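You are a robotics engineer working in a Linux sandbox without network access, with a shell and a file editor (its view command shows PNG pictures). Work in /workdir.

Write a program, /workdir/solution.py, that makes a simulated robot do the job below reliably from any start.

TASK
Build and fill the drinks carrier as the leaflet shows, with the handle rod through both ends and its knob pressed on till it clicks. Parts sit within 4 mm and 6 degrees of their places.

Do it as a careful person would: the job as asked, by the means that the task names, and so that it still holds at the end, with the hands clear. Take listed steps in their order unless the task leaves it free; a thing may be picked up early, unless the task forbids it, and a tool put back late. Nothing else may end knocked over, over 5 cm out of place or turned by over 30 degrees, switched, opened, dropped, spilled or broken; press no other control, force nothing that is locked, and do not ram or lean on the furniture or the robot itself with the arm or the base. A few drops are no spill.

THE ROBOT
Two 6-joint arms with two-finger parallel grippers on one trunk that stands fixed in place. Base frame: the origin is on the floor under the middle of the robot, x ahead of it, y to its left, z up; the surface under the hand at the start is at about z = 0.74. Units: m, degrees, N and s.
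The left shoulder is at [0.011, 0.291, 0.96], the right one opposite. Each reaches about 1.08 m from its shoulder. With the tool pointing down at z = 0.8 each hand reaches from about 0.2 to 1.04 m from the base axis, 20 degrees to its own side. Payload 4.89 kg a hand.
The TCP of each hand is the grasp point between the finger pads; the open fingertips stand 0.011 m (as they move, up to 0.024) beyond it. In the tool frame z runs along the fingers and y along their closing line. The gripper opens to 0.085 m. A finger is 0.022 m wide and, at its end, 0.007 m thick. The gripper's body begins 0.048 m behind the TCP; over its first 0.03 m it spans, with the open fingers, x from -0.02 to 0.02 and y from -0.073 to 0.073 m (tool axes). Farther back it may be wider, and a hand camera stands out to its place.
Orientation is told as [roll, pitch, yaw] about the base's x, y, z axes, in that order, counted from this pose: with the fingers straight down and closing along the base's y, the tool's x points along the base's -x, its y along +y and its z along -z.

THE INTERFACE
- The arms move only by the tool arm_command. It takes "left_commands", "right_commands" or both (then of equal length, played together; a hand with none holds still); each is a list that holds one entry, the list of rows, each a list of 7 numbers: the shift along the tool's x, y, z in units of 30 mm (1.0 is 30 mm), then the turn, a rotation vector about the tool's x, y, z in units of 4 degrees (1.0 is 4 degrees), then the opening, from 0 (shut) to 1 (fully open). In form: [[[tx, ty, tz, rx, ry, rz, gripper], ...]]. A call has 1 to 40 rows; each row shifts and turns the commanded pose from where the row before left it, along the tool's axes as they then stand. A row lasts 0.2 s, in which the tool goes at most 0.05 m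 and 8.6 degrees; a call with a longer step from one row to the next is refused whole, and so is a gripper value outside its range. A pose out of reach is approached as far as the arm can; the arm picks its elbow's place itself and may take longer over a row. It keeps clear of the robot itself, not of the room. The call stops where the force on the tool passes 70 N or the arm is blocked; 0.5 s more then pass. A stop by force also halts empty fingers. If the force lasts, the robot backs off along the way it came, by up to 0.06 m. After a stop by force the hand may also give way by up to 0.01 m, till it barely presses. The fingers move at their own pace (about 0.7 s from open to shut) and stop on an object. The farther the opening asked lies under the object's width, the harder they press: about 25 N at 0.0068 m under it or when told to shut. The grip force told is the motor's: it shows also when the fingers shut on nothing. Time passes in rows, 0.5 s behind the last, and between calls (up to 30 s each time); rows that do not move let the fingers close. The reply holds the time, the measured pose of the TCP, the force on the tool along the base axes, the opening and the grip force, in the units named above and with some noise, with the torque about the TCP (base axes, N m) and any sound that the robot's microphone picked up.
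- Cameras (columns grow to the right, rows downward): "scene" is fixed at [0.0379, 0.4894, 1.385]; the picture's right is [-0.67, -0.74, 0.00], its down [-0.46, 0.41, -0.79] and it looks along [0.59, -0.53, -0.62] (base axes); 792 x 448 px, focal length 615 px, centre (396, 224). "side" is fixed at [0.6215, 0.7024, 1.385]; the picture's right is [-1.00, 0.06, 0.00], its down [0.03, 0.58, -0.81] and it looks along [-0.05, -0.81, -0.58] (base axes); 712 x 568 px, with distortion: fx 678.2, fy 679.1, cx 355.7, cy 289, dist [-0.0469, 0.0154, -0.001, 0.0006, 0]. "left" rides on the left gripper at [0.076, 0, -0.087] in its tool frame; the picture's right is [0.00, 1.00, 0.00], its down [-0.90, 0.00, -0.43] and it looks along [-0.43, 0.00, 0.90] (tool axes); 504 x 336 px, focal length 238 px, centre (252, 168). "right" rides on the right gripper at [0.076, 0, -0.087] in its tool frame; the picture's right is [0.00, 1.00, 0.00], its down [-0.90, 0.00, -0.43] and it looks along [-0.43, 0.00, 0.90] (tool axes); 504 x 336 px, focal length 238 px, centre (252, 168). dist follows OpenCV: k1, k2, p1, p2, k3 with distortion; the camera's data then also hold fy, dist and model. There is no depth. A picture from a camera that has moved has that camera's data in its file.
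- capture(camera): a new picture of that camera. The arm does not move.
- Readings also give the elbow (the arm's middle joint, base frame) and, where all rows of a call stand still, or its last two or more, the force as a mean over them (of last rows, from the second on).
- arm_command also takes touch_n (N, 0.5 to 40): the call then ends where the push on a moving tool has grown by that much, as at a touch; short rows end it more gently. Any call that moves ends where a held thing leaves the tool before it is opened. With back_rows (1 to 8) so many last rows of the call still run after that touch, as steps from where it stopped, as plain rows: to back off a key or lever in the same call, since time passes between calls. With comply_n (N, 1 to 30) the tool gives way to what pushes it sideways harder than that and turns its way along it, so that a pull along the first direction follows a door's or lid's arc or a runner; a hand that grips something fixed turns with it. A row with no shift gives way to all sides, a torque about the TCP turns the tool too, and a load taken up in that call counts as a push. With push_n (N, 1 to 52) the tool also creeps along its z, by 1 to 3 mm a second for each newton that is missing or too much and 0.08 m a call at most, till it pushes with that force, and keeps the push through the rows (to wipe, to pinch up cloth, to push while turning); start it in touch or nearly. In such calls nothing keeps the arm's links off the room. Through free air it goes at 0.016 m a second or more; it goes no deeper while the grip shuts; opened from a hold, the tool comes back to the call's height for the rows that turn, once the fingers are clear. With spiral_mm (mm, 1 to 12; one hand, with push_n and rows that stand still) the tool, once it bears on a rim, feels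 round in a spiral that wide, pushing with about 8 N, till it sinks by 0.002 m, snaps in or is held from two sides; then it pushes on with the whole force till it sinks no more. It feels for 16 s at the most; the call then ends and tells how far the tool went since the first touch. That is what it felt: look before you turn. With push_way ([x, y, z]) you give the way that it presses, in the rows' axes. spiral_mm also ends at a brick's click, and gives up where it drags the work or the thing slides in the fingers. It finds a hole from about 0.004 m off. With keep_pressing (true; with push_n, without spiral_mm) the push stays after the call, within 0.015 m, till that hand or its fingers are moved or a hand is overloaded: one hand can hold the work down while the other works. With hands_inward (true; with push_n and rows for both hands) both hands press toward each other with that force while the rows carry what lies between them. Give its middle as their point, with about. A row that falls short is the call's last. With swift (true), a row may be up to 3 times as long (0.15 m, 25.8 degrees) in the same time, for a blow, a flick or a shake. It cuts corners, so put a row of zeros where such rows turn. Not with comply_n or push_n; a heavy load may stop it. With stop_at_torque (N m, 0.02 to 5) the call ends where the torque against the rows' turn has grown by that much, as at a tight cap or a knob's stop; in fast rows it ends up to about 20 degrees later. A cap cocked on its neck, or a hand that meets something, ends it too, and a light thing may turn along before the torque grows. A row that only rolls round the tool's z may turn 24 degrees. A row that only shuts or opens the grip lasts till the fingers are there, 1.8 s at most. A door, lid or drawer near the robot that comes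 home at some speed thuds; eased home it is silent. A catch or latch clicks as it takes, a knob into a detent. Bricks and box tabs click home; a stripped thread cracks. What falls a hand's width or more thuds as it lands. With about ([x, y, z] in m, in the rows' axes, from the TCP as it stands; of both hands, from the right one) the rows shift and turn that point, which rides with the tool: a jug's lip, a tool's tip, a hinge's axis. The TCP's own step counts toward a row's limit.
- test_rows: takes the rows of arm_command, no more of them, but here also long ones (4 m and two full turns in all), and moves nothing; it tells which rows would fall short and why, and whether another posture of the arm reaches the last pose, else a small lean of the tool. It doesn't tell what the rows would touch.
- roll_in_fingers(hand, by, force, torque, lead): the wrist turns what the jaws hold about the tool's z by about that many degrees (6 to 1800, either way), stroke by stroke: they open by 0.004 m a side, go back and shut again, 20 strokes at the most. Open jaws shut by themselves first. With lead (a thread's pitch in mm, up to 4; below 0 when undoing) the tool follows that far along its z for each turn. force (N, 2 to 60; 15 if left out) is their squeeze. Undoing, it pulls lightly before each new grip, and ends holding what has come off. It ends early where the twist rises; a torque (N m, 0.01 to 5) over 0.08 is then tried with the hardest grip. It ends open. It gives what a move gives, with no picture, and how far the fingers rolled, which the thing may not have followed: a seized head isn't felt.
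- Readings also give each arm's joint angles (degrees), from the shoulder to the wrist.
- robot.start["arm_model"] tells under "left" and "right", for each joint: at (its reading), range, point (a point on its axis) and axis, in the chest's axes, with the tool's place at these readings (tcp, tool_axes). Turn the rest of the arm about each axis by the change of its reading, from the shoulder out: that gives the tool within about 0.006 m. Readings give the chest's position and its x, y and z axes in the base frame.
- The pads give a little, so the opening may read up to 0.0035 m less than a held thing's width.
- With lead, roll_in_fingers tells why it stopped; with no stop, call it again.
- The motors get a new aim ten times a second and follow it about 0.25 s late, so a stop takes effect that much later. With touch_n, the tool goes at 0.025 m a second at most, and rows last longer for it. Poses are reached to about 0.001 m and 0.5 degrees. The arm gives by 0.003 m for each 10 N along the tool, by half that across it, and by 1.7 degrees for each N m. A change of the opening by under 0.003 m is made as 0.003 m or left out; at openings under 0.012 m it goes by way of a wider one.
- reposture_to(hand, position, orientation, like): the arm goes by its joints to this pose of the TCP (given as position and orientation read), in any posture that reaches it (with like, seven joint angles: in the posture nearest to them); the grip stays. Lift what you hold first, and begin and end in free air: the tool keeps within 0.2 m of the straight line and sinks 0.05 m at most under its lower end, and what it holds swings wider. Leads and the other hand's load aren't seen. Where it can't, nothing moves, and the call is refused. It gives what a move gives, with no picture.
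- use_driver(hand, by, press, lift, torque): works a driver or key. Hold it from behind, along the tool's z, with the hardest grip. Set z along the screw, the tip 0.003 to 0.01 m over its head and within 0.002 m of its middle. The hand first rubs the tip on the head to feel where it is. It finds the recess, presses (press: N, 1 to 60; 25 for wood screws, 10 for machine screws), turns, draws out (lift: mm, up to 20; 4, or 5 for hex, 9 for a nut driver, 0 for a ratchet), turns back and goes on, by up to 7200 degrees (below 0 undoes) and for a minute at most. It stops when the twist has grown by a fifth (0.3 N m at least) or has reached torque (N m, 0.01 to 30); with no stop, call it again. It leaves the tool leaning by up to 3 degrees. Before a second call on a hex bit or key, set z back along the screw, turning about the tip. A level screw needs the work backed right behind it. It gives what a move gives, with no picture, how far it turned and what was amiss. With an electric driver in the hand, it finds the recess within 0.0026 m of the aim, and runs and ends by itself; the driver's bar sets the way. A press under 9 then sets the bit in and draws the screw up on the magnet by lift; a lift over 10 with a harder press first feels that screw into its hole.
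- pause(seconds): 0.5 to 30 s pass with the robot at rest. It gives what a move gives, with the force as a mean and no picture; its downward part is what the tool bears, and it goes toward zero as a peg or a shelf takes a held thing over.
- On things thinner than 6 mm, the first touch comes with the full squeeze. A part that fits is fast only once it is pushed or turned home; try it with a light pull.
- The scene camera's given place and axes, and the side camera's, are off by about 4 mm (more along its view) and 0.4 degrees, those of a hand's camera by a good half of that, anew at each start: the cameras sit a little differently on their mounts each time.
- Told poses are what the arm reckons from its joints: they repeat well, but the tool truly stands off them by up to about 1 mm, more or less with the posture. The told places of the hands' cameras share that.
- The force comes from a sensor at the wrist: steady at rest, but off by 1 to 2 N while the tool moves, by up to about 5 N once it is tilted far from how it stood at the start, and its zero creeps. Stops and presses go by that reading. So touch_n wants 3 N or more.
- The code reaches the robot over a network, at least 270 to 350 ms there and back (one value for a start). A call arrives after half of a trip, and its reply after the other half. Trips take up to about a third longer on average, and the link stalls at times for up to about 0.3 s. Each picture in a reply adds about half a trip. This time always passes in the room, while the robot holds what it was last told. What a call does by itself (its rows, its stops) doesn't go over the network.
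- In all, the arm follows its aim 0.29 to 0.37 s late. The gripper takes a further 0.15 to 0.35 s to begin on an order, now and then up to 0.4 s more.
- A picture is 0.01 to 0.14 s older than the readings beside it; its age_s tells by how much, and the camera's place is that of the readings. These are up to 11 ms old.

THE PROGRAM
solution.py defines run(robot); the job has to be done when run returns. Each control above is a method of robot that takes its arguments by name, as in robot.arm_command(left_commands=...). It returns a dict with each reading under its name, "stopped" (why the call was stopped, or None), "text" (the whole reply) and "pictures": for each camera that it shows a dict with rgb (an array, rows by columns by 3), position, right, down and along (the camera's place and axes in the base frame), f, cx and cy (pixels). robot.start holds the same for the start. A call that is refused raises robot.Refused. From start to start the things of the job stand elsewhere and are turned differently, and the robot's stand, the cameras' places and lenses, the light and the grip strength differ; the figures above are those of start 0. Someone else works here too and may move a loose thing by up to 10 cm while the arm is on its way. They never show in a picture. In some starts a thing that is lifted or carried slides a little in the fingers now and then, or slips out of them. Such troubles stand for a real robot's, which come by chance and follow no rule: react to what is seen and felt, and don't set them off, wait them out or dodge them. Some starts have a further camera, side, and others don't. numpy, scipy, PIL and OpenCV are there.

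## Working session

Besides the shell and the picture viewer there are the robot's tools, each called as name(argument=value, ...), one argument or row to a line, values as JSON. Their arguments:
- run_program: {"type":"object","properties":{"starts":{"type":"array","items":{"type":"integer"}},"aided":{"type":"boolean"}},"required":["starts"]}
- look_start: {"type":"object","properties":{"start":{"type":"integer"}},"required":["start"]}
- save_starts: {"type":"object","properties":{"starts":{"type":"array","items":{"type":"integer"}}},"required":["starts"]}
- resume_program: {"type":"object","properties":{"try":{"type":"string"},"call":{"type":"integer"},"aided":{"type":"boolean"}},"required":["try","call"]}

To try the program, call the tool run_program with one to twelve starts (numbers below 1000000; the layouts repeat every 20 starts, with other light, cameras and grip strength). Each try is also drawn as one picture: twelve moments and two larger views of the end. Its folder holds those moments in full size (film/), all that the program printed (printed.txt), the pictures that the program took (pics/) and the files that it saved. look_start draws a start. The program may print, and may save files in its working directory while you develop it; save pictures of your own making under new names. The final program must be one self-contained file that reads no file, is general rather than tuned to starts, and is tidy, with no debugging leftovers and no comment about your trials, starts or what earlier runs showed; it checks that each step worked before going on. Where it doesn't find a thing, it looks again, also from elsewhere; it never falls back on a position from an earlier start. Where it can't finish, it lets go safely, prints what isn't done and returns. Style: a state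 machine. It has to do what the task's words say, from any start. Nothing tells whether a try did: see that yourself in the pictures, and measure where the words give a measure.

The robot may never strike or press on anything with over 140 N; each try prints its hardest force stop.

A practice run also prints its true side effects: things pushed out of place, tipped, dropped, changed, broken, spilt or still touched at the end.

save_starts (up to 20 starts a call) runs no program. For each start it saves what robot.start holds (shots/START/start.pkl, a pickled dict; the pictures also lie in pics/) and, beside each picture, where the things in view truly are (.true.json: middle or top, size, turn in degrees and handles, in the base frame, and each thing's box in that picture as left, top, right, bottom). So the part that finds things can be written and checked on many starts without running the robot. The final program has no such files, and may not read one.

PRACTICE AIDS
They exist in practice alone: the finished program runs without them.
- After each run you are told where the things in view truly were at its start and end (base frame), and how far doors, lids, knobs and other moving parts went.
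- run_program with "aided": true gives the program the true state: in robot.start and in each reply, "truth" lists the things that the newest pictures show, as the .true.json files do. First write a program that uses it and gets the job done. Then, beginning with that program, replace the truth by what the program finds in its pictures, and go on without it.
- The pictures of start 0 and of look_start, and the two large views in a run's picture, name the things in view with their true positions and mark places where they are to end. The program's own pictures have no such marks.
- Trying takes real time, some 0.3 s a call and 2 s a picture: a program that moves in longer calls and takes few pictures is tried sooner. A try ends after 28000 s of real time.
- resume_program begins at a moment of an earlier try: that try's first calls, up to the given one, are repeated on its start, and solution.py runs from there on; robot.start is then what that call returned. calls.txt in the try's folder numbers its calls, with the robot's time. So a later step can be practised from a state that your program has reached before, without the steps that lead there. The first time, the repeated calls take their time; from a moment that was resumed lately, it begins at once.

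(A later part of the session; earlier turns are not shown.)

```bash
cd /workdir/dev; ls; cat build.sh; wc -l p*.py dbg.py; cat p1_geom.py p2_models.py
```

```text
base.py
build.sh
cal.py
cal_carrier.py
cal_lathe.py
cal_parts.py
cal_parts2.py
dbg.py
dd.py
drops.py
ev.sh
f20.sh
fake.py
leaf.py
lib0.py
mont.py
off.py
old_p6.py
p1_geom.py
p2_models.py
p3_vision.py
p4_arm.py
p5_cell.py
p6_job.py
p6b_find.py
p7_states.py
resume.py
show.py
stats.py
t.py
t_cal.py
t_plan.py
t_route.py
t_survey.py
tmpmod.py
v2
#!/bin/bash
cd /workdir/dev
cat p1_geom.py p2_models.py p4_arm.py p3_vision.py p5_cell.py p6_job.py p6b_find.py p7_states.py > ../solution.py
[ "$1" = clean ] || cat dbg.py >> ../solution.py
cd ..; python -c "import solution"; rm -rf __pycache__
  224 p1_geom.py
  151 p2_models.py
  323 p3_vision.py
  113 p4_arm.py
  234 p5_cell.py
  231 p6_job.py
   97 p6b_find.py
  279 p7_states.py
  105 dbg.py
 1757 total
import bisect
import collections
import functools
import itertools

import cv2
import numpy as np
from scipy.spatial import ConvexHull
from scipy.spatial.transform import Rotation

X, Y, Z = np.eye(3)
DOWN = np.diag([-1.0, 1.0, -1.0])
FAR = 0.06


# ---------------------------------------------------------------- poses (4 x 4 matrices)

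def pose(place=(0, 0, 0), axes=None):
    m = np.eye(4)
    m[:3, 3] = place
    if axes is not None:
        m[:3, :3] = axes
    return m


def turn(axis, degrees):
    return Rotation.from_rotvec(np.radians(degrees) * np.asarray(axis, float)).as_matrix()


def spin(axis, degrees):
    return pose(axes=turn(axis, degrees))


def inverse(m):
    return pose(-m[:3, :3].T @ m[:3, 3], m[:3, :3].T)


def apply(m, points):
    return np.asarray(points, float) @ m[:3, :3].T + m[:3, 3]


def shifted(m, by):
    return pose(by) @ m


def twist(six):
    return pose(six[:3], Rotation.from_rotvec(six[3:]).as_matrix())


def difference(a, b):
    """The shift and rotation vector, in a's axes, that lead from pose a to pose b."""
    m = inverse(a) @ b
    return np.concatenate([m[:3, 3], Rotation.from_matrix(m[:3, :3]).as_rotvec()])


def apart(a, b):
    """Distance (m) and angle (degrees) between two poses."""
    d = difference(a, b)
    return np.linalg.norm(d[:3]), np.degrees(np.linalg.norm(d[3:]))


def unit(v):
    return v / np.maximum(np.linalg.norm(v, axis=-1, keepdims=True), 1e-12)


def heading(v):
    return np.degrees(np.arctan2(v[1], v[0]))


def wrap(degrees):
    return (degrees + 180.0) % 360.0 - 180.0


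def upright(x, y, z, yaw):
    return pose((x, y, z), turn(Z, yaw))


def standing(at, z):
    """The pose set upright at that height."""
    return upright(at[0, 3], at[1, 3], z, heading(at[:3, 0]))


def lying(x, y, z, yaw):
    """A pose whose z axis is level and heads for yaw."""
    return upright(x, y, z, yaw) @ spin(Y, 90)


# ---------------------------------------------------------------- shapes

def corners(xs, ys, zs):
    return np.array(list(itertools.product(xs, ys, zs)), float)


def ring(radius, z, count=12):
    a = (np.arange(count) + 0.5) * 2 * np.pi / count
    return np.stack([radius * np.cos(a), radius * np.sin(a), np.full(count, z)], 1)


class Shape:
    """Convex solids for hiding and clearance, the edges that a picture shows, and marks that show the colour."""

    def __init__(self, spacing=0.003):
        self.spacing = spacing
        self.solids, self.hulls, self.profiles = [], [], []
        self.points, self.tangents = np.zeros((0, 3)), np.zeros((0, 3))
        self.marks = np.zeros((0, 3))

    def solid(self, vertices):
        hull = ConvexHull(vertices)
        self.hulls.append(hull)
        self.solids.append(np.unique(np.round(hull.equations, 6), axis=0))

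    def edge(self, *chain):
        chain = np.array(chain, float)
        run = np.concatenate([[0], np.cumsum(np.linalg.norm(np.diff(chain, axis=0), axis=1))])
        count = max(1, int(run[-1] / self.spacing))
        at = (np.arange(count) + 0.5) * run[-1] / count
        piece = np.searchsorted(run, at) - 1
        along = unit(chain[piece + 1] - chain[piece])
        self.points = np.vstack([self.points, chain[piece] + along * (at - run[piece])[:, None]])
        self.tangents = np.vstack([self.tangents, along])

    def box(self, xs, ys, zs, edges=True):
        c = corners(xs, ys, zs)
        self.solid(c)
        if edges:
            for i, bit in itertools.product(range(8), (1, 2, 4)):
                if not i & bit:
                    self.edge(c[i], c[i | bit])

    def lathe(self, profile):
        """A convex body of revolution about z, from (z, radius) pairs with z rising."""
        self.solid(np.vstack([ring(r, z, 16) for z, r in profile]))
        self.profiles.append(np.array(profile, float))

    def circle(self, z, radius):
        points = ring(radius, z, 32)
        self.edge(*points, points[0])

    def outline(self, eye):
        """Points and tangents of all edges as seen from eye; hidden ones are still among them."""
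        points, tangents = [self.points], [self.tangents]
        reach, bearing = max(np.hypot(eye[0], eye[1]), 1e-9), np.arctan2(eye[1], eye[0])
        for profile in self.profiles:
            slopes = np.diff(profile[:, 1]) / np.diff(profile[:, 0])
            for (z0, r0), (z1, r1), slope in zip(profile, profile[1:], slopes):
                cosine = (r0 + slope * (eye[2] - z0)) / reach
                count = int((z1 - z0) / self.spacing + 0.5)
                if abs(cosine) < 1 and count:
                    for a in bearing + np.array([-1, 1]) * np.arccos(cosine):
                        ends = np.array([[r * np.cos(a), r * np.sin(a), z] for z, r in ((z0, r0), (z1, r1))])
                        points.append(ends[0] + np.outer((np.arange(count) + 0.5) / count, ends[1] - ends[0]))
                        tangents.append(np.tile(unit(ends[1] - ends[0]), (count, 1)))
            for i, (z, r) in enumerate(profile):
                rim = ring(r, z, max(8, int(2 * np.pi * r / self.spacing)))
                out, sight = rim * [1, 1, 0] / r, eye - rim
                below = -sight[:, 2] if i == 0 else (sight * (out - slopes[i - 1] * Z)).sum(1)
                above = sight[:, 2] if i == len(slopes) else (sight * (out - slopes[i] * Z)).sum(1)
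                sharp = (i == 0 and abs(slopes[0]) < 0.4) or (i == len(slopes) and abs(slopes[-1]) < 0.4)
                seen = ((below > 0) | (above > 0)) if sharp else ((below > 0) != (above > 0))
                points.append(rim[seen])
                tangents.append(np.cross(Z, out[seen]))
        return np.vstack(points), np.vstack(tangents)

    def hides(self, eye, points, grown):
        """Which of the points the solids, grown by that much, hide from eye."""
        hidden = np.zeros(len(points), bool)
        rays = points - eye
        for planes in self.solids:
            start = planes[:, :3] @ eye + planes[:, 3] - grown
            rate = rays @ planes[:, :3].T
            t = -start / np.where(np.abs(rate) < 1e-12, 1e-12, rate)
            enter = np.where(rate < -1e-12, t, 0).max(1)
            leave = np.where(rate >= -1e-12, t, 1).min(1)
            hidden |= np.maximum(enter, 0) < np.minimum(leave, 1)
        return hidden

    def clearance(self, points, radii=0.0):
        """A lower bound, up to FAR, of the distance from the solids to the nearest of these spheres."""
        radii = np.broadcast_to(radii, len(points))
        near = np.maximum(self.bounds[0] - points, points - self.bounds[1]).max(1) - radii < FAR
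        if not near.any():
            return FAR
        points, radii = points[near], radii[near]
        return min(FAR, *(((points @ p[:, :3].T + p[:, 3]).max(1) - radii).min() for p in self.solids))

    def vertices(self):
        return np.vstack([hull.points[hull.vertices] for hull in self.hulls])

    def bounds(self):
        return np.array([self.vertices.min(0), self.vertices.max(0)])

    def landmarks(self):
        """Points that pin a pose down, but for the spin of a round shape."""
        return self.bounds * Z if self.profiles else corners(*self.bounds.T)[[0, 3, 5, 6]]

    def aspects(self):
        """Directions all round and, for each, some of the edge points that show from there, with their tangents."""
        heights, bearings = np.linspace(-0.995, 0.995, 200), 2.39996 * np.arange(200)
        widths = np.sqrt(1 - heights ** 2)
        directions = np.column_stack([widths * np.cos(bearings), widths * np.sin(bearings), heights])
        found = []
        for eye in self.bounds.mean(0) + 0.42 * directions:
            points, tangents = self.outline(eye)
            shown = np.flatnonzero(~self.hides(eye, points, -0.0004) & (np.abs((tangents * unit(eye - points)).sum(1)) < 0.93))
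            some = shown[np.linspace(0, len(shown) - 1, 47 if np.ptp(self.bounds) < 0.2 else 101).astype(int)]
            found.append((points[some], tangents[some]))
        return directions, *np.array(found, np.float32).transpose(1, 0, 3, 2)

    def skin(self):
        """Points some 7 mm apart on the solids' surfaces."""
        found = [self.vertices]
        for hull in self.hulls:
            for a, b, c in hull.points[hull.simplices]:
                n = int(max(np.linalg.norm(b - a), np.linalg.norm(c - a), np.linalg.norm(c - b)) / 0.007) + 1
                i, j = np.triu_indices(n + 1)
                found.append(a + np.outer(i / n, b - a) + np.outer(1 - j / n, c - a))
        found = np.vstack(found)
        return found[np.unique(np.round(found / 0.006), axis=0, return_index=True)[1]]


# ---------------------------------------------------------------- the things of the job

TABLE = 0.74
BOARD_TOP = 0.009
HALF_LENGTH, HALF_WIDTH, WALL, RIM, FLOOR = 0.079, 0.073, 0.008, 0.05, 0.008
HOLE_HEIGHT, HOLE_RADIUS, CREST_RADIUS = 0.1503, 0.0087, 0.0188
CELL = np.array([0.037, 0.034, 0.0])
DIVIDER_HEIGHT, DIVIDER_THICKNESS = 0.06, 0.006
BOTTLE_HEIGHT, BOTTLE_RADIUS, CAP_RADIUS = 0.1215, 0.026, 0.0146
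SHAFT, PEG, HEAD, KNOB, KNOB_RADIUS = 0.16, 0.012, 0.018, 0.022, 0.014


def carrier_shape():
    """x runs along the rod; the origin is in the middle of the underside."""
    s = Shape(0.004)
    outer_x, outer_y = HALF_LENGTH - 0.0003, HALF_WIDTH - 0.0003
    inner_x, inner_y = HALF_LENGTH - WALL, HALF_WIDTH - WALL
    rise = HOLE_HEIGHT - RIM
    first = np.arccos(CREST_RADIUS / np.hypot(outer_y, rise)) - np.arctan2(rise, outer_y)
    arc = np.linspace(first, np.pi - first, 13)
    crest = list(zip(CREST_RADIUS * np.cos(arc), HOLE_HEIGHT + CREST_RADIUS * np.sin(arc)))
    gable = [(outer_y, 0), (outer_y, RIM)] + crest + [(-outer_y, RIM), (-outer_y, 0)]
    s.box((-inner_x, inner_x), (-inner_y, inner_y), (0, FLOOR), edges=False)
    for k in (-1, 1):
        s.solid([(k * x, y, z) for x in (inner_x, outer_x) for y, z in gable])
        s.box((-inner_x, inner_x), (k * inner_y, k * outer_y), (0, RIM), edges=False)
        s.edge(*[(k * outer_x, y, z) for y, z in gable + gable[:1]])
        s.edge(*[(k * inner_x, y, z) for y, z in gable[1:-1]])
        s.edge((k * inner_x, -inner_y, FLOOR), (k * inner_x, inner_y, FLOOR))
        for y, z in ((outer_y, 0), (outer_y, RIM), (inner_y, RIM), (inner_y, FLOOR)):
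            s.edge((-inner_x, k * y, z), (inner_x, k * y, z))
        for x in (inner_x, outer_x):
            hole = [(k * x, y, HOLE_HEIGHT + z) for y, z, _ in ring(HOLE_RADIUS, 0, 32)]
            s.edge(*hole, hole[0])
    s.marks = np.vstack([corners((-0.066, 0.066), (-0.06, 0.06), (0.01, 0.042)),
                         corners((-0.075, 0.075), (-0.008, 0.008), (0.1, 0.13))])
    return s


def board_shape(cradles, inner, height):
    """A board with the divider's stand at +x and cradles, at the given y, at -x."""
    s = Shape(0.005)
    s.box((-0.1498, 0.1498), (-0.1098, 0.1098), (0, BOARD_TOP))
    for k in (-1, 1):
        s.box((0.11 + k * 0.0035, 0.11 + k * 0.0102), (-0.06, 0.06), (BOARD_TOP, 0.021))
        for y in cradles:
            s.box((k * inner - 0.1, k * (inner + 0.004) - 0.1), (y - 0.006, y + 0.006), (BOARD_TOP, height))
    s.marks = corners((-0.138, -0.07, 0.07, 0.138), (-0.098, -0.04, 0.04, 0.098), (BOARD_TOP,))
    return s


def divider_shape(half, slot_side):
    """x runs along the plate, z up; the slot opens upward (+1) or downward (-1)."""
    s = Shape(0.003)
    h, t, slot = DIVIDER_HEIGHT / 2, DIVIDER_THICKNESS / 2, 0.0036
    s.box((-half, half), (-t, t), (0, -slot_side * h), edges=False)
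    for k in (-1, 1):
        s.box((k * slot, k * half), (-t, t), (-h, h), edges=False)
        s.edge((k * half, -t, h), (k * half, t, h))
        for y in (-t, t):
            s.edge((k * half, y, h), (k * half, y, 0.004 - h))
            s.edge((k * slot, y, 0), (k * slot, y, slot_side * (h - 0.004)))
            s.edge((k * 0.006, y, h), (k * half, y, h))
            s.edge((k * 0.006, y, -h), (k * (half - 0.004), y, -h))
    s.marks = corners((0.008 - half, -0.02, 0.02, half - 0.008), (0,), (-0.022, 0, 0.022))
    return s


def bottle_shape():
    s = Shape(0.003)
    s.lathe([(0, 0.019), (0.006, BOTTLE_RADIUS), (0.073, BOTTLE_RADIUS), (0.1, 0.0119)])
    s.lathe([(0.1062, CAP_RADIUS), (0.1198, CAP_RADIUS), (BOTTLE_HEIGHT, 0.0134)])
    s.marks = np.vstack([ring(0.009, 0.118, 4), ring(0.009, 0.111, 4)])
    return s


def rod_shape():
    """z runs from the head's inner face to the peg."""
    s = Shape(0.003)
    s.lathe([(-HEAD, 0.0108), (0.003 - HEAD, 0.0138), (0, 0.0138)])
    s.lathe([(0, 0.008), (SHAFT - 0.0025, 0.008), (SHAFT, 0.0063)])
    s.lathe([(SHAFT, 0.005), (SHAFT + PEG - 0.003, 0.005), (SHAFT + PEG, 0.0032)])
    s.marks = np.linspace((0, 0, -0.012), (0, 0, SHAFT), 10)
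    return s


def knob_shape():
    """z points out of the bore; the origin is in its mouth."""
    s = Shape(0.002)
    s.lathe([(-KNOB, 0.0108), (0.003 - KNOB, 0.0138), (0, 0.0138)])
    s.circle(0, 0.0054)
    s.marks = ring(0.007, -KNOB / 2, 6)
    return s


def leaflet_shape():
    """The sheet leans back, toward +x, from its lower edge on the y axis; it has three rows of three drawings."""
    s = Shape(0.012)
    at = lambda y, up: np.array([0.5 * up, y, 0.866 * up])
    sheet = [at(-0.21, 0), at(0.21, 0), at(0.21, 0.306), at(-0.21, 0.306)]
    s.solid(sheet + [(0.193, -0.21, 0), (0.193, 0.21, 0)])
    s.edge(*sheet, sheet[0])
    s.marks = np.array([at(y + dy, up + dup) for y in (-0.135, 0, 0.135) for up in (0.052, 0.137, 0.222)
                        for dy, dup in ((-0.012, -0.01), (0.012, -0.01), (0, 0.008))])
    return s


def trunk_shape():
    s = Shape()
    s.box((-0.2, 0.2), (-0.56, 0.56), (0.6, 0.8), edges=False)
    for y in (-0.291, 0.291):
        s.solid(np.vstack([ring(0.08, z) for z in (0.8, 1.04)]) + [0.011, y, 0])
    return s


# ---------------------------------------------------------------- the hand

FULL_GAP = 0.085
CAMERA = pose((0.0756, 0, -0.0868), np.stack([Y, unit(np.array([-0.9028, 0, -0.43])),
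                                              unit(np.array([-0.43, 0, 0.9028]))], 1))


def fingertip(gap):
    """How far the fingertips stand beyond the TCP."""
    return np.interp(gap, (0, 0.028, 0.051, 0.07, FULL_GAP), (0.0238, 0.0236, 0.0208, 0.0162, 0.011))


@functools.cache
def hand_shape(gap_mm, with_camera=True):
    s = Shape()
    half, tip = gap_mm / 2000, fingertip(gap_mm / 1000)
    knuckle_y = np.interp(half, (0.002, 0.014, 0.0425), (0.0635, 0.067, 0.072))
    knuckle_z = np.interp(half, (0.002, 0.014, 0.0425), (-0.064, -0.069, -0.088))
    for k in (-1, 1):
        s.solid(np.vstack([corners((-0.011, 0.011), (k * half, k * (half + 0.007)), (tip - 0.038, tip)),
                           corners((-0.008, 0.008), (k * (half + 0.013),), (tip - 0.038, tip - 0.006))]))
        outer = [(half, tip - 0.038), (half + 0.031, tip - 0.043), (knuckle_y, knuckle_z + 0.004),
                 (knuckle_y - 0.003, knuckle_z - 0.005), (0.04, -0.088), (0.008, -0.08)]
        s.solid([(x, k * y, z) for x in (-0.014, 0.014) for y, z in outer])
        inner = [(half + 0.001, tip - 0.039), (half + 0.013, tip - 0.039), (0.02, -0.084), (0.007, -0.078)]
        s.solid([(x, k * y, z) for x in (-0.0195, 0.0195) for y, z in inner])
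    s.solid([(x, k * y, z) for x in (-0.016, 0.016) for k in (-1, 1)
             for y, z in ((0.022, -0.048), (0.042, -0.08), (0.038, -0.104))])
    s.solid(np.vstack([ring(0.039, -0.102), ring(0.039, -0.2)]))
    s.box((-0.056, -0.03), (-0.018, 0.018), (-0.121, -0.082), edges=False)
    if with_camera:
        s.solid(apply(CAMERA, corners((-0.016, 0.016), (-0.015, 0.015), (-0.024, 0.001))))
        s.solid(apply(CAMERA, corners((-0.006, 0.006), (0, 0.06), (-0.024, -0.012))))
    return s
```

```bash
cd /workdir/dev; cat p4_arm.py p3_vision.py
```

```text
# ---------------------------------------------------------------- the arms

ROW_SHIFT, ROW_TURN = 0.03, np.radians(4.0)


class Arm:
    """One arm with its hand: what it reads, what it was last told, and its kinematics."""

    def __init__(self, name, start):
        self.name = name
        self.side = 1 if name == "left" else -1
        model = start["arm_model"][name]
        p, axis = np.array(model["point"]) + start["chest position"], np.array(model["axis"])
        lateral = axis[1]
        self.base = p[0]
        self.offsets = [float((p[i] - p[0]) @ lateral) for i in (1, 3, 5)]
        self.upper, self.fore = (np.linalg.norm(np.cross(p[b] - p[a], lateral)) for a, b in ((1, 3), (3, 4)))
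        wrist_to_tool = np.array(model["tcp"]) + start["chest position"] - p[5]
        self.wrist, self.tool = abs(wrist_to_tool @ axis[5]), abs(wrist_to_tool @ axis[6])
        picture = start["pictures"][name]
        self.focal, self.centre = picture["f"], np.array([picture["cx"], picture["cy"]]) - 0.5
        self.size = np.array(picture["rgb"].shape[1::-1])
        self.mount = np.eye(4)
        self.tool_offset, self.camera_offset = np.zeros(3), np.zeros(3)
        self.held = self.grip = None
        self.read(start)
        self.aim = self.pose
        self.opening = min(self.gap, FULL_GAP)

    def read(self, reply):
        get = lambda key: reply[f"{self.name}_{key}"]
        self.reading = pose(get("position"), Rotation.from_euler("xyz", get("orientation"), True).as_matrix() @ DOWN)
        self.gap, self.force = get("finger_gap"), np.array(get("ft_force"))
        if self.held:
            self.held.pose = self.pose @ self.grip

    @property
    def pose(self):
        return shifted(self.reading, self.tool_offset)

    def posture(self, tool):
        """The arm's bearing, the wrist's twist, the links as (end, end, radius), and whether it reaches."""
        z = tool[:3, 2]
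        centre = tool[:3, 3] - self.tool * z
        out = centre - self.base
        bearing = np.arctan2(out[1], out[0]) - np.arcsin(np.clip(self.offsets[2] / np.hypot(*out[:2]), -1, 1))
        ahead, lateral = np.array([np.cos(bearing), np.sin(bearing), 0]), np.array([-np.sin(bearing), np.cos(bearing), 0])
        forward = unit(np.cross(z, lateral))
        twisted = np.degrees(np.arctan2(tool[:3, 0] @ np.cross(z, forward), -tool[:3, 0] @ forward))
        wrist = centre - self.wrist * forward
        run, rise = (wrist - self.base) @ ahead, wrist[2] - self.base[2]
        span = np.hypot(run, rise)
        lift = np.arctan2(rise, run) + np.arccos(np.clip(
            (span ** 2 + self.upper ** 2 - self.fore ** 2) / (2 * span * self.upper), -1, 1))
        elbow = self.base + self.upper * (np.cos(lift) * ahead + np.sin(lift) * Z)
        upper, fore = self.offsets[0] * lateral, self.offsets[1] * lateral
        outward = self.side * lateral
        hinge = wrist + (self.offsets[1] - self.offsets[2]) * lateral
        links = [(tool[:3, 3] - 0.2 * z, centre - 0.025 * z, 0.042), (centre, wrist - 0.025 * forward, 0.042),
                 (wrist, hinge + 0.025 * outward, 0.042), (hinge, elbow + fore, 0.045),
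                 (elbow + fore, elbow + upper, 0.062), (elbow + upper, self.base + upper, 0.058)]
        reaches = (0.16 < span < self.upper + self.fore - 0.015 and run > 0.1 and abs(twisted) < 173
                   and abs(z @ lateral) < 0.9 and np.cross(forward, lateral) @ unit(wrist - elbow) < 0.64)
        return np.degrees(bearing), twisted, links, reaches

    def lean_and_yaw(self, tool):
        """The tool's orientation as a lean from straight down and a yaw that keeps the wrist within its range."""
        axis = np.cross(-Z, tool[:3, 2])
        lean = unit(axis) * np.arctan2(np.linalg.norm(axis), -tool[2, 2])
        yaw = heading(-Rotation.from_rotvec(-lean).apply(tool[:3, 0]))
        bearing, twisted = self.posture(tool)[:2]
        return np.append(lean, np.radians(bearing + twisted + wrap(yaw - bearing - twisted)))

    def line(self, start, goal, step, turn_step=7.5):
        """Poses on the straight way from start to goal."""
        a, b = self.lean_and_yaw(start), self.lean_and_yaw(goal)
        angle = np.degrees(np.linalg.norm(b[:3] - a[:3]) + abs(b[3] - a[3]))
        count = int(max(apart(start, goal)[0] / step, angle / turn_step)) + 1
        way = []
        for t in np.arange(1, count + 1) / count:
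            c = a + t * (b - a)
            way.append(pose(start[:3, 3] + t * (goal - start)[:3, 3],
                            Rotation.from_rotvec(c[:3]).as_matrix() @ turn(Z, np.degrees(c[3])) @ DOWN))
        return way

    def rows(self, way):
        steps = [difference(a, b) for a, b in zip([self.aim] + way, way)]
        return [[*map(float, d[:3] / ROW_SHIFT), *map(float, d[3:] / ROW_TURN), float(np.clip(self.opening / FULL_GAP, 0, 1))]
                for d in steps]


def link_points(links):
    """Spheres (centre and radius) that fill the links."""
    return np.vstack([np.column_stack([np.linspace(a, b, int(np.linalg.norm(b - a) / 0.025) + 2),
                                       np.full(int(np.linalg.norm(b - a) / 0.025) + 2, r)]) for a, b, r in links])


def tool_pose(place, yaw=0.0, pitch=0.0):
    """The tool pointing down, pitched about its closing line (positive: the camera rises) and then yawed."""
    return pose(place, turn(Z, yaw) @ turn(Y, pitch) @ DOWN)


def withdrawn(tool, by):
    """The tool moved as steeply upward as it can go without shifting along its closing line."""
    return shifted(tool, by * unit(Z - tool[2, 1] * tool[:3, 1]))


def looking_at(point, distance, yaw, pitch, row=0.0):
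    """The tool pose that shows a point at that distance, `row` focal lengths above the picture's middle."""
    tool = tool_pose((0, 0, 0), yaw, pitch)
    return shifted(tool, point - apply(tool @ CAMERA, distance * unit(np.array([0, -row, 1.0]))))


# ---------------------------------------------------------------- seeing

COLOURS = {"wood": (30, 13, 0.26, 0.08), "red": (2, 11, 0.5, 0.33), "yellow": (51, 11, 0.5, 0.3),
           "print": (25, 30, 0.14, 0.08)}
DIRECTIONS = 8


class Body:
    """A thing of the job: its model, and its pose as last seen or, while it is held, as the hand carries it."""

    def __init__(self, name, shape, colour="wood"):
        self.name, self.shape, self.colour = name, shape, colour
        self.pose, self.spread = None, STANDING


class Sight:
    """What a hand's camera can see while the tools stand at the given poses."""

    def __init__(self, arm, tools):
        self.arm, self.told, self.correction = arm, tools[arm] @ CAMERA, np.eye(4)
        self.hands = [(hand_shape(round(1000 * a.gap), a is not arm), tool) for a, tool in tools.items()]
        self.links = np.vstack([link_points(a.posture(tool)[2][a is arm:]) for a, tool in tools.items()])

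    @property
    def camera(self):
        return self.told @ self.arm.mount @ self.correction

    def project(self, points):
        q = apply(inverse(self.camera), points)
        return q[..., :2] / np.maximum(q[..., 2:], 1e-3) * self.arm.focal + self.arm.centre

    def shows(self, points, bodies):
        """Which of the points lie in the picture, hidden neither by the robot nor by the bodies."""
        eye, pixels = self.camera[:3, 3], self.project(points)
        shown = ((pixels > 3) & (pixels < self.arm.size - 4)).all(1)
        blocks = [(shape, at, 0.0015) for shape, at in self.hands] + [(b.shape, b.pose, 0.0002) for b in bodies]
        for shape, at, grown in blocks:
            back = inverse(at)
            shown[shown] = ~shape.hides(apply(back, eye), apply(back, points[shown]), grown)
        rays, centres = points - eye, self.links[:, :3] - eye
        along = np.clip(rays @ centres.T / (rays ** 2).sum(1)[:, None], 0, 1)
        return shown & (np.linalg.norm(rays[:, None] * along[..., None] - centres, axis=2) > self.links[:, 3]).all(1)

    def edges_of(self, body, at, bodies):
        """The visible edge points of a body at that pose, their pixels and the edges' normals in the picture."""
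        eye = apply(inverse(at), self.camera[:3, 3])
        points, tangents = body.shape.outline(eye)
        keep = ~body.shape.hides(eye, points, -0.0004)
        keep[keep] = self.shows(apply(at, points[keep]), [b for b in bodies if b is not body])
        points, ends = apply(at, points[keep]), apply(at, points[keep] + 1e-4 * tangents[keep])
        pixels = self.project(points)
        return points, pixels, unit(self.project(ends) - pixels)[:, ::-1] * [1, -1]

    def pulls(self, points, normals):
        """By how many pixels each edge moves along its normal for each metre that its point moves."""
        q = apply(inverse(self.camera), points)
        pull = np.column_stack([normals, -(normals * q[:, :2]).sum(1) / q[:, 2]]) * self.arm.focal / q[:, 2:]
        return pull @ self.camera[:3, :3].T

    def information(self, guesses, bodies, loose):
        """What the picture can tell about the guessed poses; if loose, the camera's own place is uncertain too."""
        rows = []
        for i, guess in enumerate(guesses):
            points, _, normals = self.edges_of(guess.body, guess.pose, bodies)
            pulls = self.pulls(points, normals)
            rows.append(np.hstack([leverage(guess.frame, points, pulls) * (k == i) for k in range(len(guesses))]
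                                  + [leverage(self.camera, points, pulls) * loose]))
        h = np.vstack(rows).T @ np.vstack(rows)
        return h[:-6, :-6] - h[:-6, -6:] @ np.linalg.solve(h[-6:, -6:] + np.diag(POSTURE_SLACK ** -2), h[-6:, :-6])


def leverage(frame, points, pulls):
    """The same for shifts along a frame's axes and turns about them."""
    pulls = pulls @ frame[:3, :3]
    return np.hstack([pulls, np.cross(apply(inverse(frame), points), pulls)])


class View(Sight):
    """A picture from a hand's camera."""

    def __init__(self, picture, arm, arms):
        super().__init__(arm, {a: a.pose for a in arms})
        axes = np.stack([picture[key] for key in ("right", "down", "along")], 1)
        self.told = pose(picture["position"] + arm.camera_offset, Rotation.from_matrix(axes).as_matrix())
        self.tool, self.rgb, self._colours = arm.pose, picture["rgb"], {}
        gain = np.clip(160 / (np.percentile(self.rgb.max(2), 70) + 1), 0.8, 2)
        smooth = cv2.GaussianBlur((self.rgb * gain).astype(np.float32), (0, 0), 0.6)
        self.slopes = [cv2.Sobel(smooth, -1, 1, 0) / 8, cv2.Sobel(smooth, -1, 0, 1) / 8]

    def slide(self, pixels, normals, reach):
        """The shift in the picture, of up to `reach` pixels, that lays these edges best on those it shows."""
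        shifts = corners(range(-reach, reach + 1), range(-reach, reach + 1), (0,))[:, :2]
        at = np.clip(pixels + shifts[:, None] + 0.5, 0, self.arm.size - 1).astype(np.intp)
        scores = self.edge_maps[direction(normals), at[..., 1], at[..., 0]].mean(1)
        return shifts[np.argmax(scores - 0.05 * (shifts ** 2).sum(1) / reach ** 2)]

    def match(self, pixels, normals, reach):
        """How far along each normal the best edge lies, and how much it counts (0 to 1)."""
        steps = np.arange(-reach - 0.5, reach + 0.51, 0.5)
        slope = 0
        for aside in (-1.5, 0, 1.5):
            starts = pixels + aside * normals[:, ::-1] * [1, -1]
            where = (starts[:, None] + normals[:, None] * steps[:, None]).astype(np.float32)
            for picture, part in zip(self.slopes, normals.T):
                slope = slope + cv2.remap(picture, where, None, cv2.INTER_CUBIC) * part[:, None, None] / 3
        g = np.linalg.norm(slope, axis=2)
        inner = g[:, 1:-1]
        merit = (inner > g[:, :-2]) * (inner >= g[:, 2:]) * inner / (inner + 8) * np.exp(-0.5 * (steps[1:-1] / reach) ** 2)
        row, k = np.arange(len(g)), merit.argmax(1) + 1
        before, peak, after = g[row, k - 1], g[row, k], g[row, k + 1]
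        offset = steps[k] + np.clip(0.25 * (before - after) / np.minimum(before - 2 * peak + after, -1e-6), -0.5, 0.5)
        return offset, np.clip((peak - 2) / 10, 0, 1) * (merit.max(1) > 0)

    def silhouette(self, things):
        """1 for the pixels that these shapes, each with its pose, cover."""
        covered = np.zeros(self.rgb.shape[:2], np.uint8)
        for shape, at in things:
            for hull in shape.hulls:
                points = apply(at, hull.points)
                if apply(inverse(self.camera), points)[:, 2].min() > 0.005:
                    cv2.fillConvexPoly(covered, cv2.convexHull(self.project(points).round().astype(np.int32)), 1)
        return covered

    def clear(self):
        """1 for the pixels that the hands leave free."""
        free = 1 - self.silhouette(self.hands)
        free[[0, -1]] = free[:, [0, -1]] = 0
        return cv2.erode(free, np.ones((7, 7), np.uint8)).astype(np.float32)

    def colour(self, name):
        """How much each pixel has that colour (0 to 1)."""
        if name not in self._colours:
            hue, width, saturation, value = COLOURS[name]
            h, s, v = cv2.split(cv2.cvtColor(cv2.GaussianBlur(self.rgb, (0, 0), 1).astype(np.float32) / 255, cv2.COLOR_RGB2HSV))
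            ramps = (width - np.abs(wrap(h - hue))) / 6, (s - saturation) / 0.1, (v - value) / 0.08
            self._colours[name] = np.prod([np.clip(r + 0.5, 0, 1) for r in ramps], axis=0)
        return self._colours[name]

    def edge_maps(self):
        """For each direction, how well an edge across it shows near each pixel; below 0 where none does."""
        gx, gy = self.slopes
        maps = []
        for a in np.arange(DIRECTIONS, dtype=np.float32) * np.pi / DIRECTIONS:
            across = np.linalg.norm(gx * np.cos(a) + gy * np.sin(a), axis=2)
            along = np.linalg.norm(gy * np.cos(a) - gx * np.sin(a), axis=2)
            net = np.maximum(across - 1.5 * along - 1, 0)
            maps.append((cv2.GaussianBlur(cv2.dilate(net / (net + 6), np.ones((3, 3))), (0, 0), 1) - 0.25) * self.clear)
        return np.array(maps)

    def evidence(self, colour, bodies):
        """The edge maps and a map of the colour, both without what these bodies account for."""
        def covered(some):
            return cv2.dilate(self.silhouette([(b.shape, b.pose) for b in some]), np.ones((5, 5), np.uint8))

        taken = np.repeat(covered([b for b in bodies if b.colour != "wood"])[None], DIRECTIONS, 0)
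        for body in bodies:
            points, pixels, normals = self.edges_of(body, body.pose, bodies)
            reach = 0.6 * body.shape.spacing * self.arm.focal / np.linalg.norm(points - self.camera[:3, 3], axis=1)
            strokes = pixels[:, None] + (reach[:, None] * normals[:, ::-1] * [1, -1])[:, None] * [[-1], [1]]
            for k, mask in enumerate(taken):
                near = (direction(normals) - k + 1) % DIRECTIONS < 3
                cv2.polylines(mask, strokes[near].round().astype(np.int32), False, 1, 5)
        paint = (self.colour(colour) - 0.45) * self.clear
        alike = covered([b for b in bodies if b.colour in (colour, "print")])
        return np.minimum(self.edge_maps, 1 - taken), np.minimum(paint, 1 - 0.9 * alike)

    def lookup(self, points):
        """Rows and columns of the points' pixels, held to the picture's border."""
        pixels = np.clip(self.project(points) + 0.5, 0, self.arm.size - 1).astype(np.intp)
        return pixels[..., 1], pixels[..., 0]

    def scores(self, shape, axes, places, edges, paint):
        """How well the maps bear out each of many poses of a shape."""
        back = inverse(self.camera)
        axes, places = (back[:3, :3] @ axes).astype(np.float32), apply(back, places).astype(np.float32)[..., None]

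        def pixels(q):
            u, v = (q[:, k] / np.maximum(q[:, 2], 1e-3) * self.arm.focal + float(self.arm.centre[k] + 0.5) for k in (0, 1))
            return np.clip(v, 0, paint.shape[0] - 1).astype(np.intp), np.clip(u, 0, paint.shape[1] - 1).astype(np.intp)

        directions, points, tangents = shape.aspects
        to_eye = -(places[..., 0] + axes @ shape.bounds.mean(0))[:, None] @ axes
        aspect = (to_eye[:, 0] @ directions.T).argmax(1)
        q, t = axes @ points[aspect] + places, axes @ tangents[aspect]
        slant = np.arctan2(q[:, 0] * t[:, 2] - t[:, 0] * q[:, 2], t[:, 1] * q[:, 2] - q[:, 1] * t[:, 2])
        bins = np.round(slant * (DIRECTIONS / np.pi)).astype(np.intp) % DIRECTIONS
        return edges[(bins, *pixels(q))].mean(1) + 0.4 * paint[pixels(axes @ shape.marks.T + places)].mean(1)


def direction(normals):
    return np.round(np.arctan2(normals[:, 1], normals[:, 0]) * DIRECTIONS / np.pi).astype(int) % DIRECTIONS


def slack(x, y, z, roll, pitch, yaw):
    """How far a pose may be off: along three axes in mm, and about them in degrees."""
    return np.array([x / 1000, y / 1000, z / 1000, *np.radians([roll, pitch, yaw])])


Guess = collections.namedtuple("Guess", "body pose spread frame")
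Fit = collections.namedtuple("Fit", "pose support count")
STANDING = slack(10, 10, 0.4, 0.1, 0.1, 5)
LOOSE = slack(4, 4, 4, 5, 5, 5)
MOUNT_SLACK = slack(3, 3, 3, 0.3, 0.3, 0.3)
POSTURE_SLACK = slack(0.5, 0.5, 0.5, 0.06, 0.06, 0.06)


def about(body, spread, at=None):
    """The guess that a body is about there, with the spread along the base's axes."""
    at = body.pose if at is None else at
    return Guess(body, at, spread, pose(apply(at, body.shape.bounds.mean(0))))


def discrepancy(body, a, b):
    """How far the body's landmarks lie apart, at the most, between two poses."""
    return np.linalg.norm(apply(a, body.shape.landmarks) - apply(b, body.shape.landmarks), axis=1).max()


def search(body, views, bodies, axes, places, jitter, count=8):
    """The likeliest distinct poses of a body, bred from trial orientations and places by changes of about `jitter`."""
    random, middle = np.random.default_rng(0), body.shape.bounds.mean(0)
    maps = [view.evidence(body.colour, bodies) for view in views]
    for kept, young, width in ((2500, 12, 1), (600, 30, 0.6), (150, 60, 0.35), (80, 60, 0.2), (count, 0, 0)):
        scores = np.concatenate([sum(view.scores(body.shape, axes[i:i + 2000], places[i:i + 2000], *both)
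                                     for view, both in zip(views, maps)) for i in range(0, len(axes), 2000)])
        order = np.argsort(-scores)
        spots = np.hstack([places + axes @ mark for mark in body.shape.landmarks])[order]
        best = order[np.sort(np.unique(np.round(spots / 0.012), axis=0, return_index=True)[1])]
        if not young:
            break
        parents = np.repeat(best[:kept], young)
        changes = random.normal(0, width, (len(parents), 6)) * jitter * (np.arange(len(parents)) % young > 0)[:, None]
        middles = places[parents] + axes[parents] @ middle + changes[:, :3]
        axes = Rotation.from_rotvec(changes[:, 3:]).as_matrix() @ axes[parents]
        places = middles - axes @ middle
    found = []
    for k in best[:500]:
        at = pose(places[k], axes[k])
        if scores[k] > 0 and len(found) < count and all(discrepancy(body, at, other) > 0.015 for other in found):
            found.append(at)
    return found


def fit(guesses, views, bodies, slide=0, calibrate=False):
    """Moves guessed poses till the models' edges lie on those in the pictures, and returns a Fit for each.

    All cameras but the first may be a little off. With calibrate, they are all off alike, and the arm's mount is
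    set right. The support is the share of the visible edges that were found.
    """
    groups = [views] if calibrate else [[view] for view in views[1:]]
    spreads = [guess.spread for guess in guesses] + [MOUNT_SLACK if calibrate else POSTURE_SLACK] * len(groups)
    stiffness, x = np.concatenate(spreads) ** -2, np.zeros(6 * len(spreads))
    poses = [guess.pose for guess in guesses]
    for reach in (4, 4, 3, 2, 1.5):
        found = [np.zeros((0, len(x) + 4))]
        for view, (i, guess) in itertools.product(views, enumerate(guesses)):
            points, pixels, normals = view.edges_of(guess.body, poses[i], bodies)
            if len(points) >= 8:
                shift = view.slide(pixels, normals, slide) if slide else np.zeros(2)
                pulls = view.pulls(points, normals)
                found.append(np.column_stack(
                    [leverage(guess.frame, points, pulls) * (k == i) for k in range(len(guesses))]
                    + [leverage(view.camera, points, -pulls) * (view in group) for group in groups]
                    + [*view.match(pixels + shift, normals, reach), normals @ shift, np.full(len(points), i)]))
        rows, (left, weights, shifts, owners) = np.vstack(found)[:, :-4], np.vstack(found)[:, -4:].T
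        misses, slide = left + shifts, 0
        for _ in range(6):
            w = weights / (1 + (left / (reach / 4)) ** 2) ** 1.5
            step = np.linalg.solve(rows.T @ (rows * w[:, None]) + np.diag(stiffness), rows.T @ (w * misses) - stiffness * x)
            left = misses - rows @ step
        x = x + step
        changes = [twist(six) for six in x.reshape(-1, 6)]
        poses = [guess.frame @ change @ inverse(guess.frame) @ guess.pose for guess, change in zip(guesses, changes)]
        for group, change in zip(groups, changes[len(guesses):]):
            for view in group:
                view.correction = change
    if calibrate:
        views[0].arm.mount = views[0].arm.mount @ views[0].correction
    for view in views:
        view.correction = np.eye(4)
    support = np.sqrt(weights) * np.exp(-0.5 * (left / 0.8) ** 2)
    return [Fit(at, support[owners == i].sum() / max(1, (owners == i).sum()), (owners == i).sum()) for i, at in enumerate(poses)]


def merit(found):
    return found.support * found.count ** 0.25


def nudges(guess, views, bodies):
    """Poses within twice the spread of the guess, found by trial, that lay the model's edges well on the pictures'."""
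    random, (body, at, spread, frame) = np.random.default_rng(0), guess
    seen = []
    for view in views:
        points, _, normals = view.edges_of(body, at, bodies)
        some = slice(None, None, len(points) // 100 + 1)
        seen.append((view, apply(inverse(frame), points[some]), direction(normals[some])))
    count = max(1, sum(len(points) for _, points, _ in seen))
    trials = random.uniform(-2, 2, (2500, 6))
    for width in (0.2, 0.08, 0):
        moves = trials * spread
        turns = Rotation.from_rotvec(moves[:, 3:]).as_matrix()
        scores = -0.004 * (trials ** 2).sum(1)
        for view, points, directions in seen:
            rows, columns = view.lookup(apply(frame, points @ turns.transpose(0, 2, 1) + moves[:, None, :3]))
            scores += view.edge_maps[directions, rows, columns].sum(1) / count
        trials = trials[np.argsort(-scores)]
        if width:
            trials = np.repeat(trials[:25], 40, axis=0) + random.normal(0, width, (1000, 6))
    found = [at]
    for trial in trials[:200]:
        nudged = frame @ twist(trial * spread) @ inverse(frame) @ at
        if len(found) < 4 and all(discrepancy(body, nudged, other) > 0.002 for other in found):
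            found.append(nudged)
    return found


def track(guess, views, bodies):
    """The best fit in the neighbourhood of a guess."""
    fits = [fit([guess._replace(pose=at)], views, bodies)[0] for at in nudges(guess, views, bodies)]
    return max(fits, key=lambda found: merit(found) * (1.02 if found is fits[0] else 1))
```

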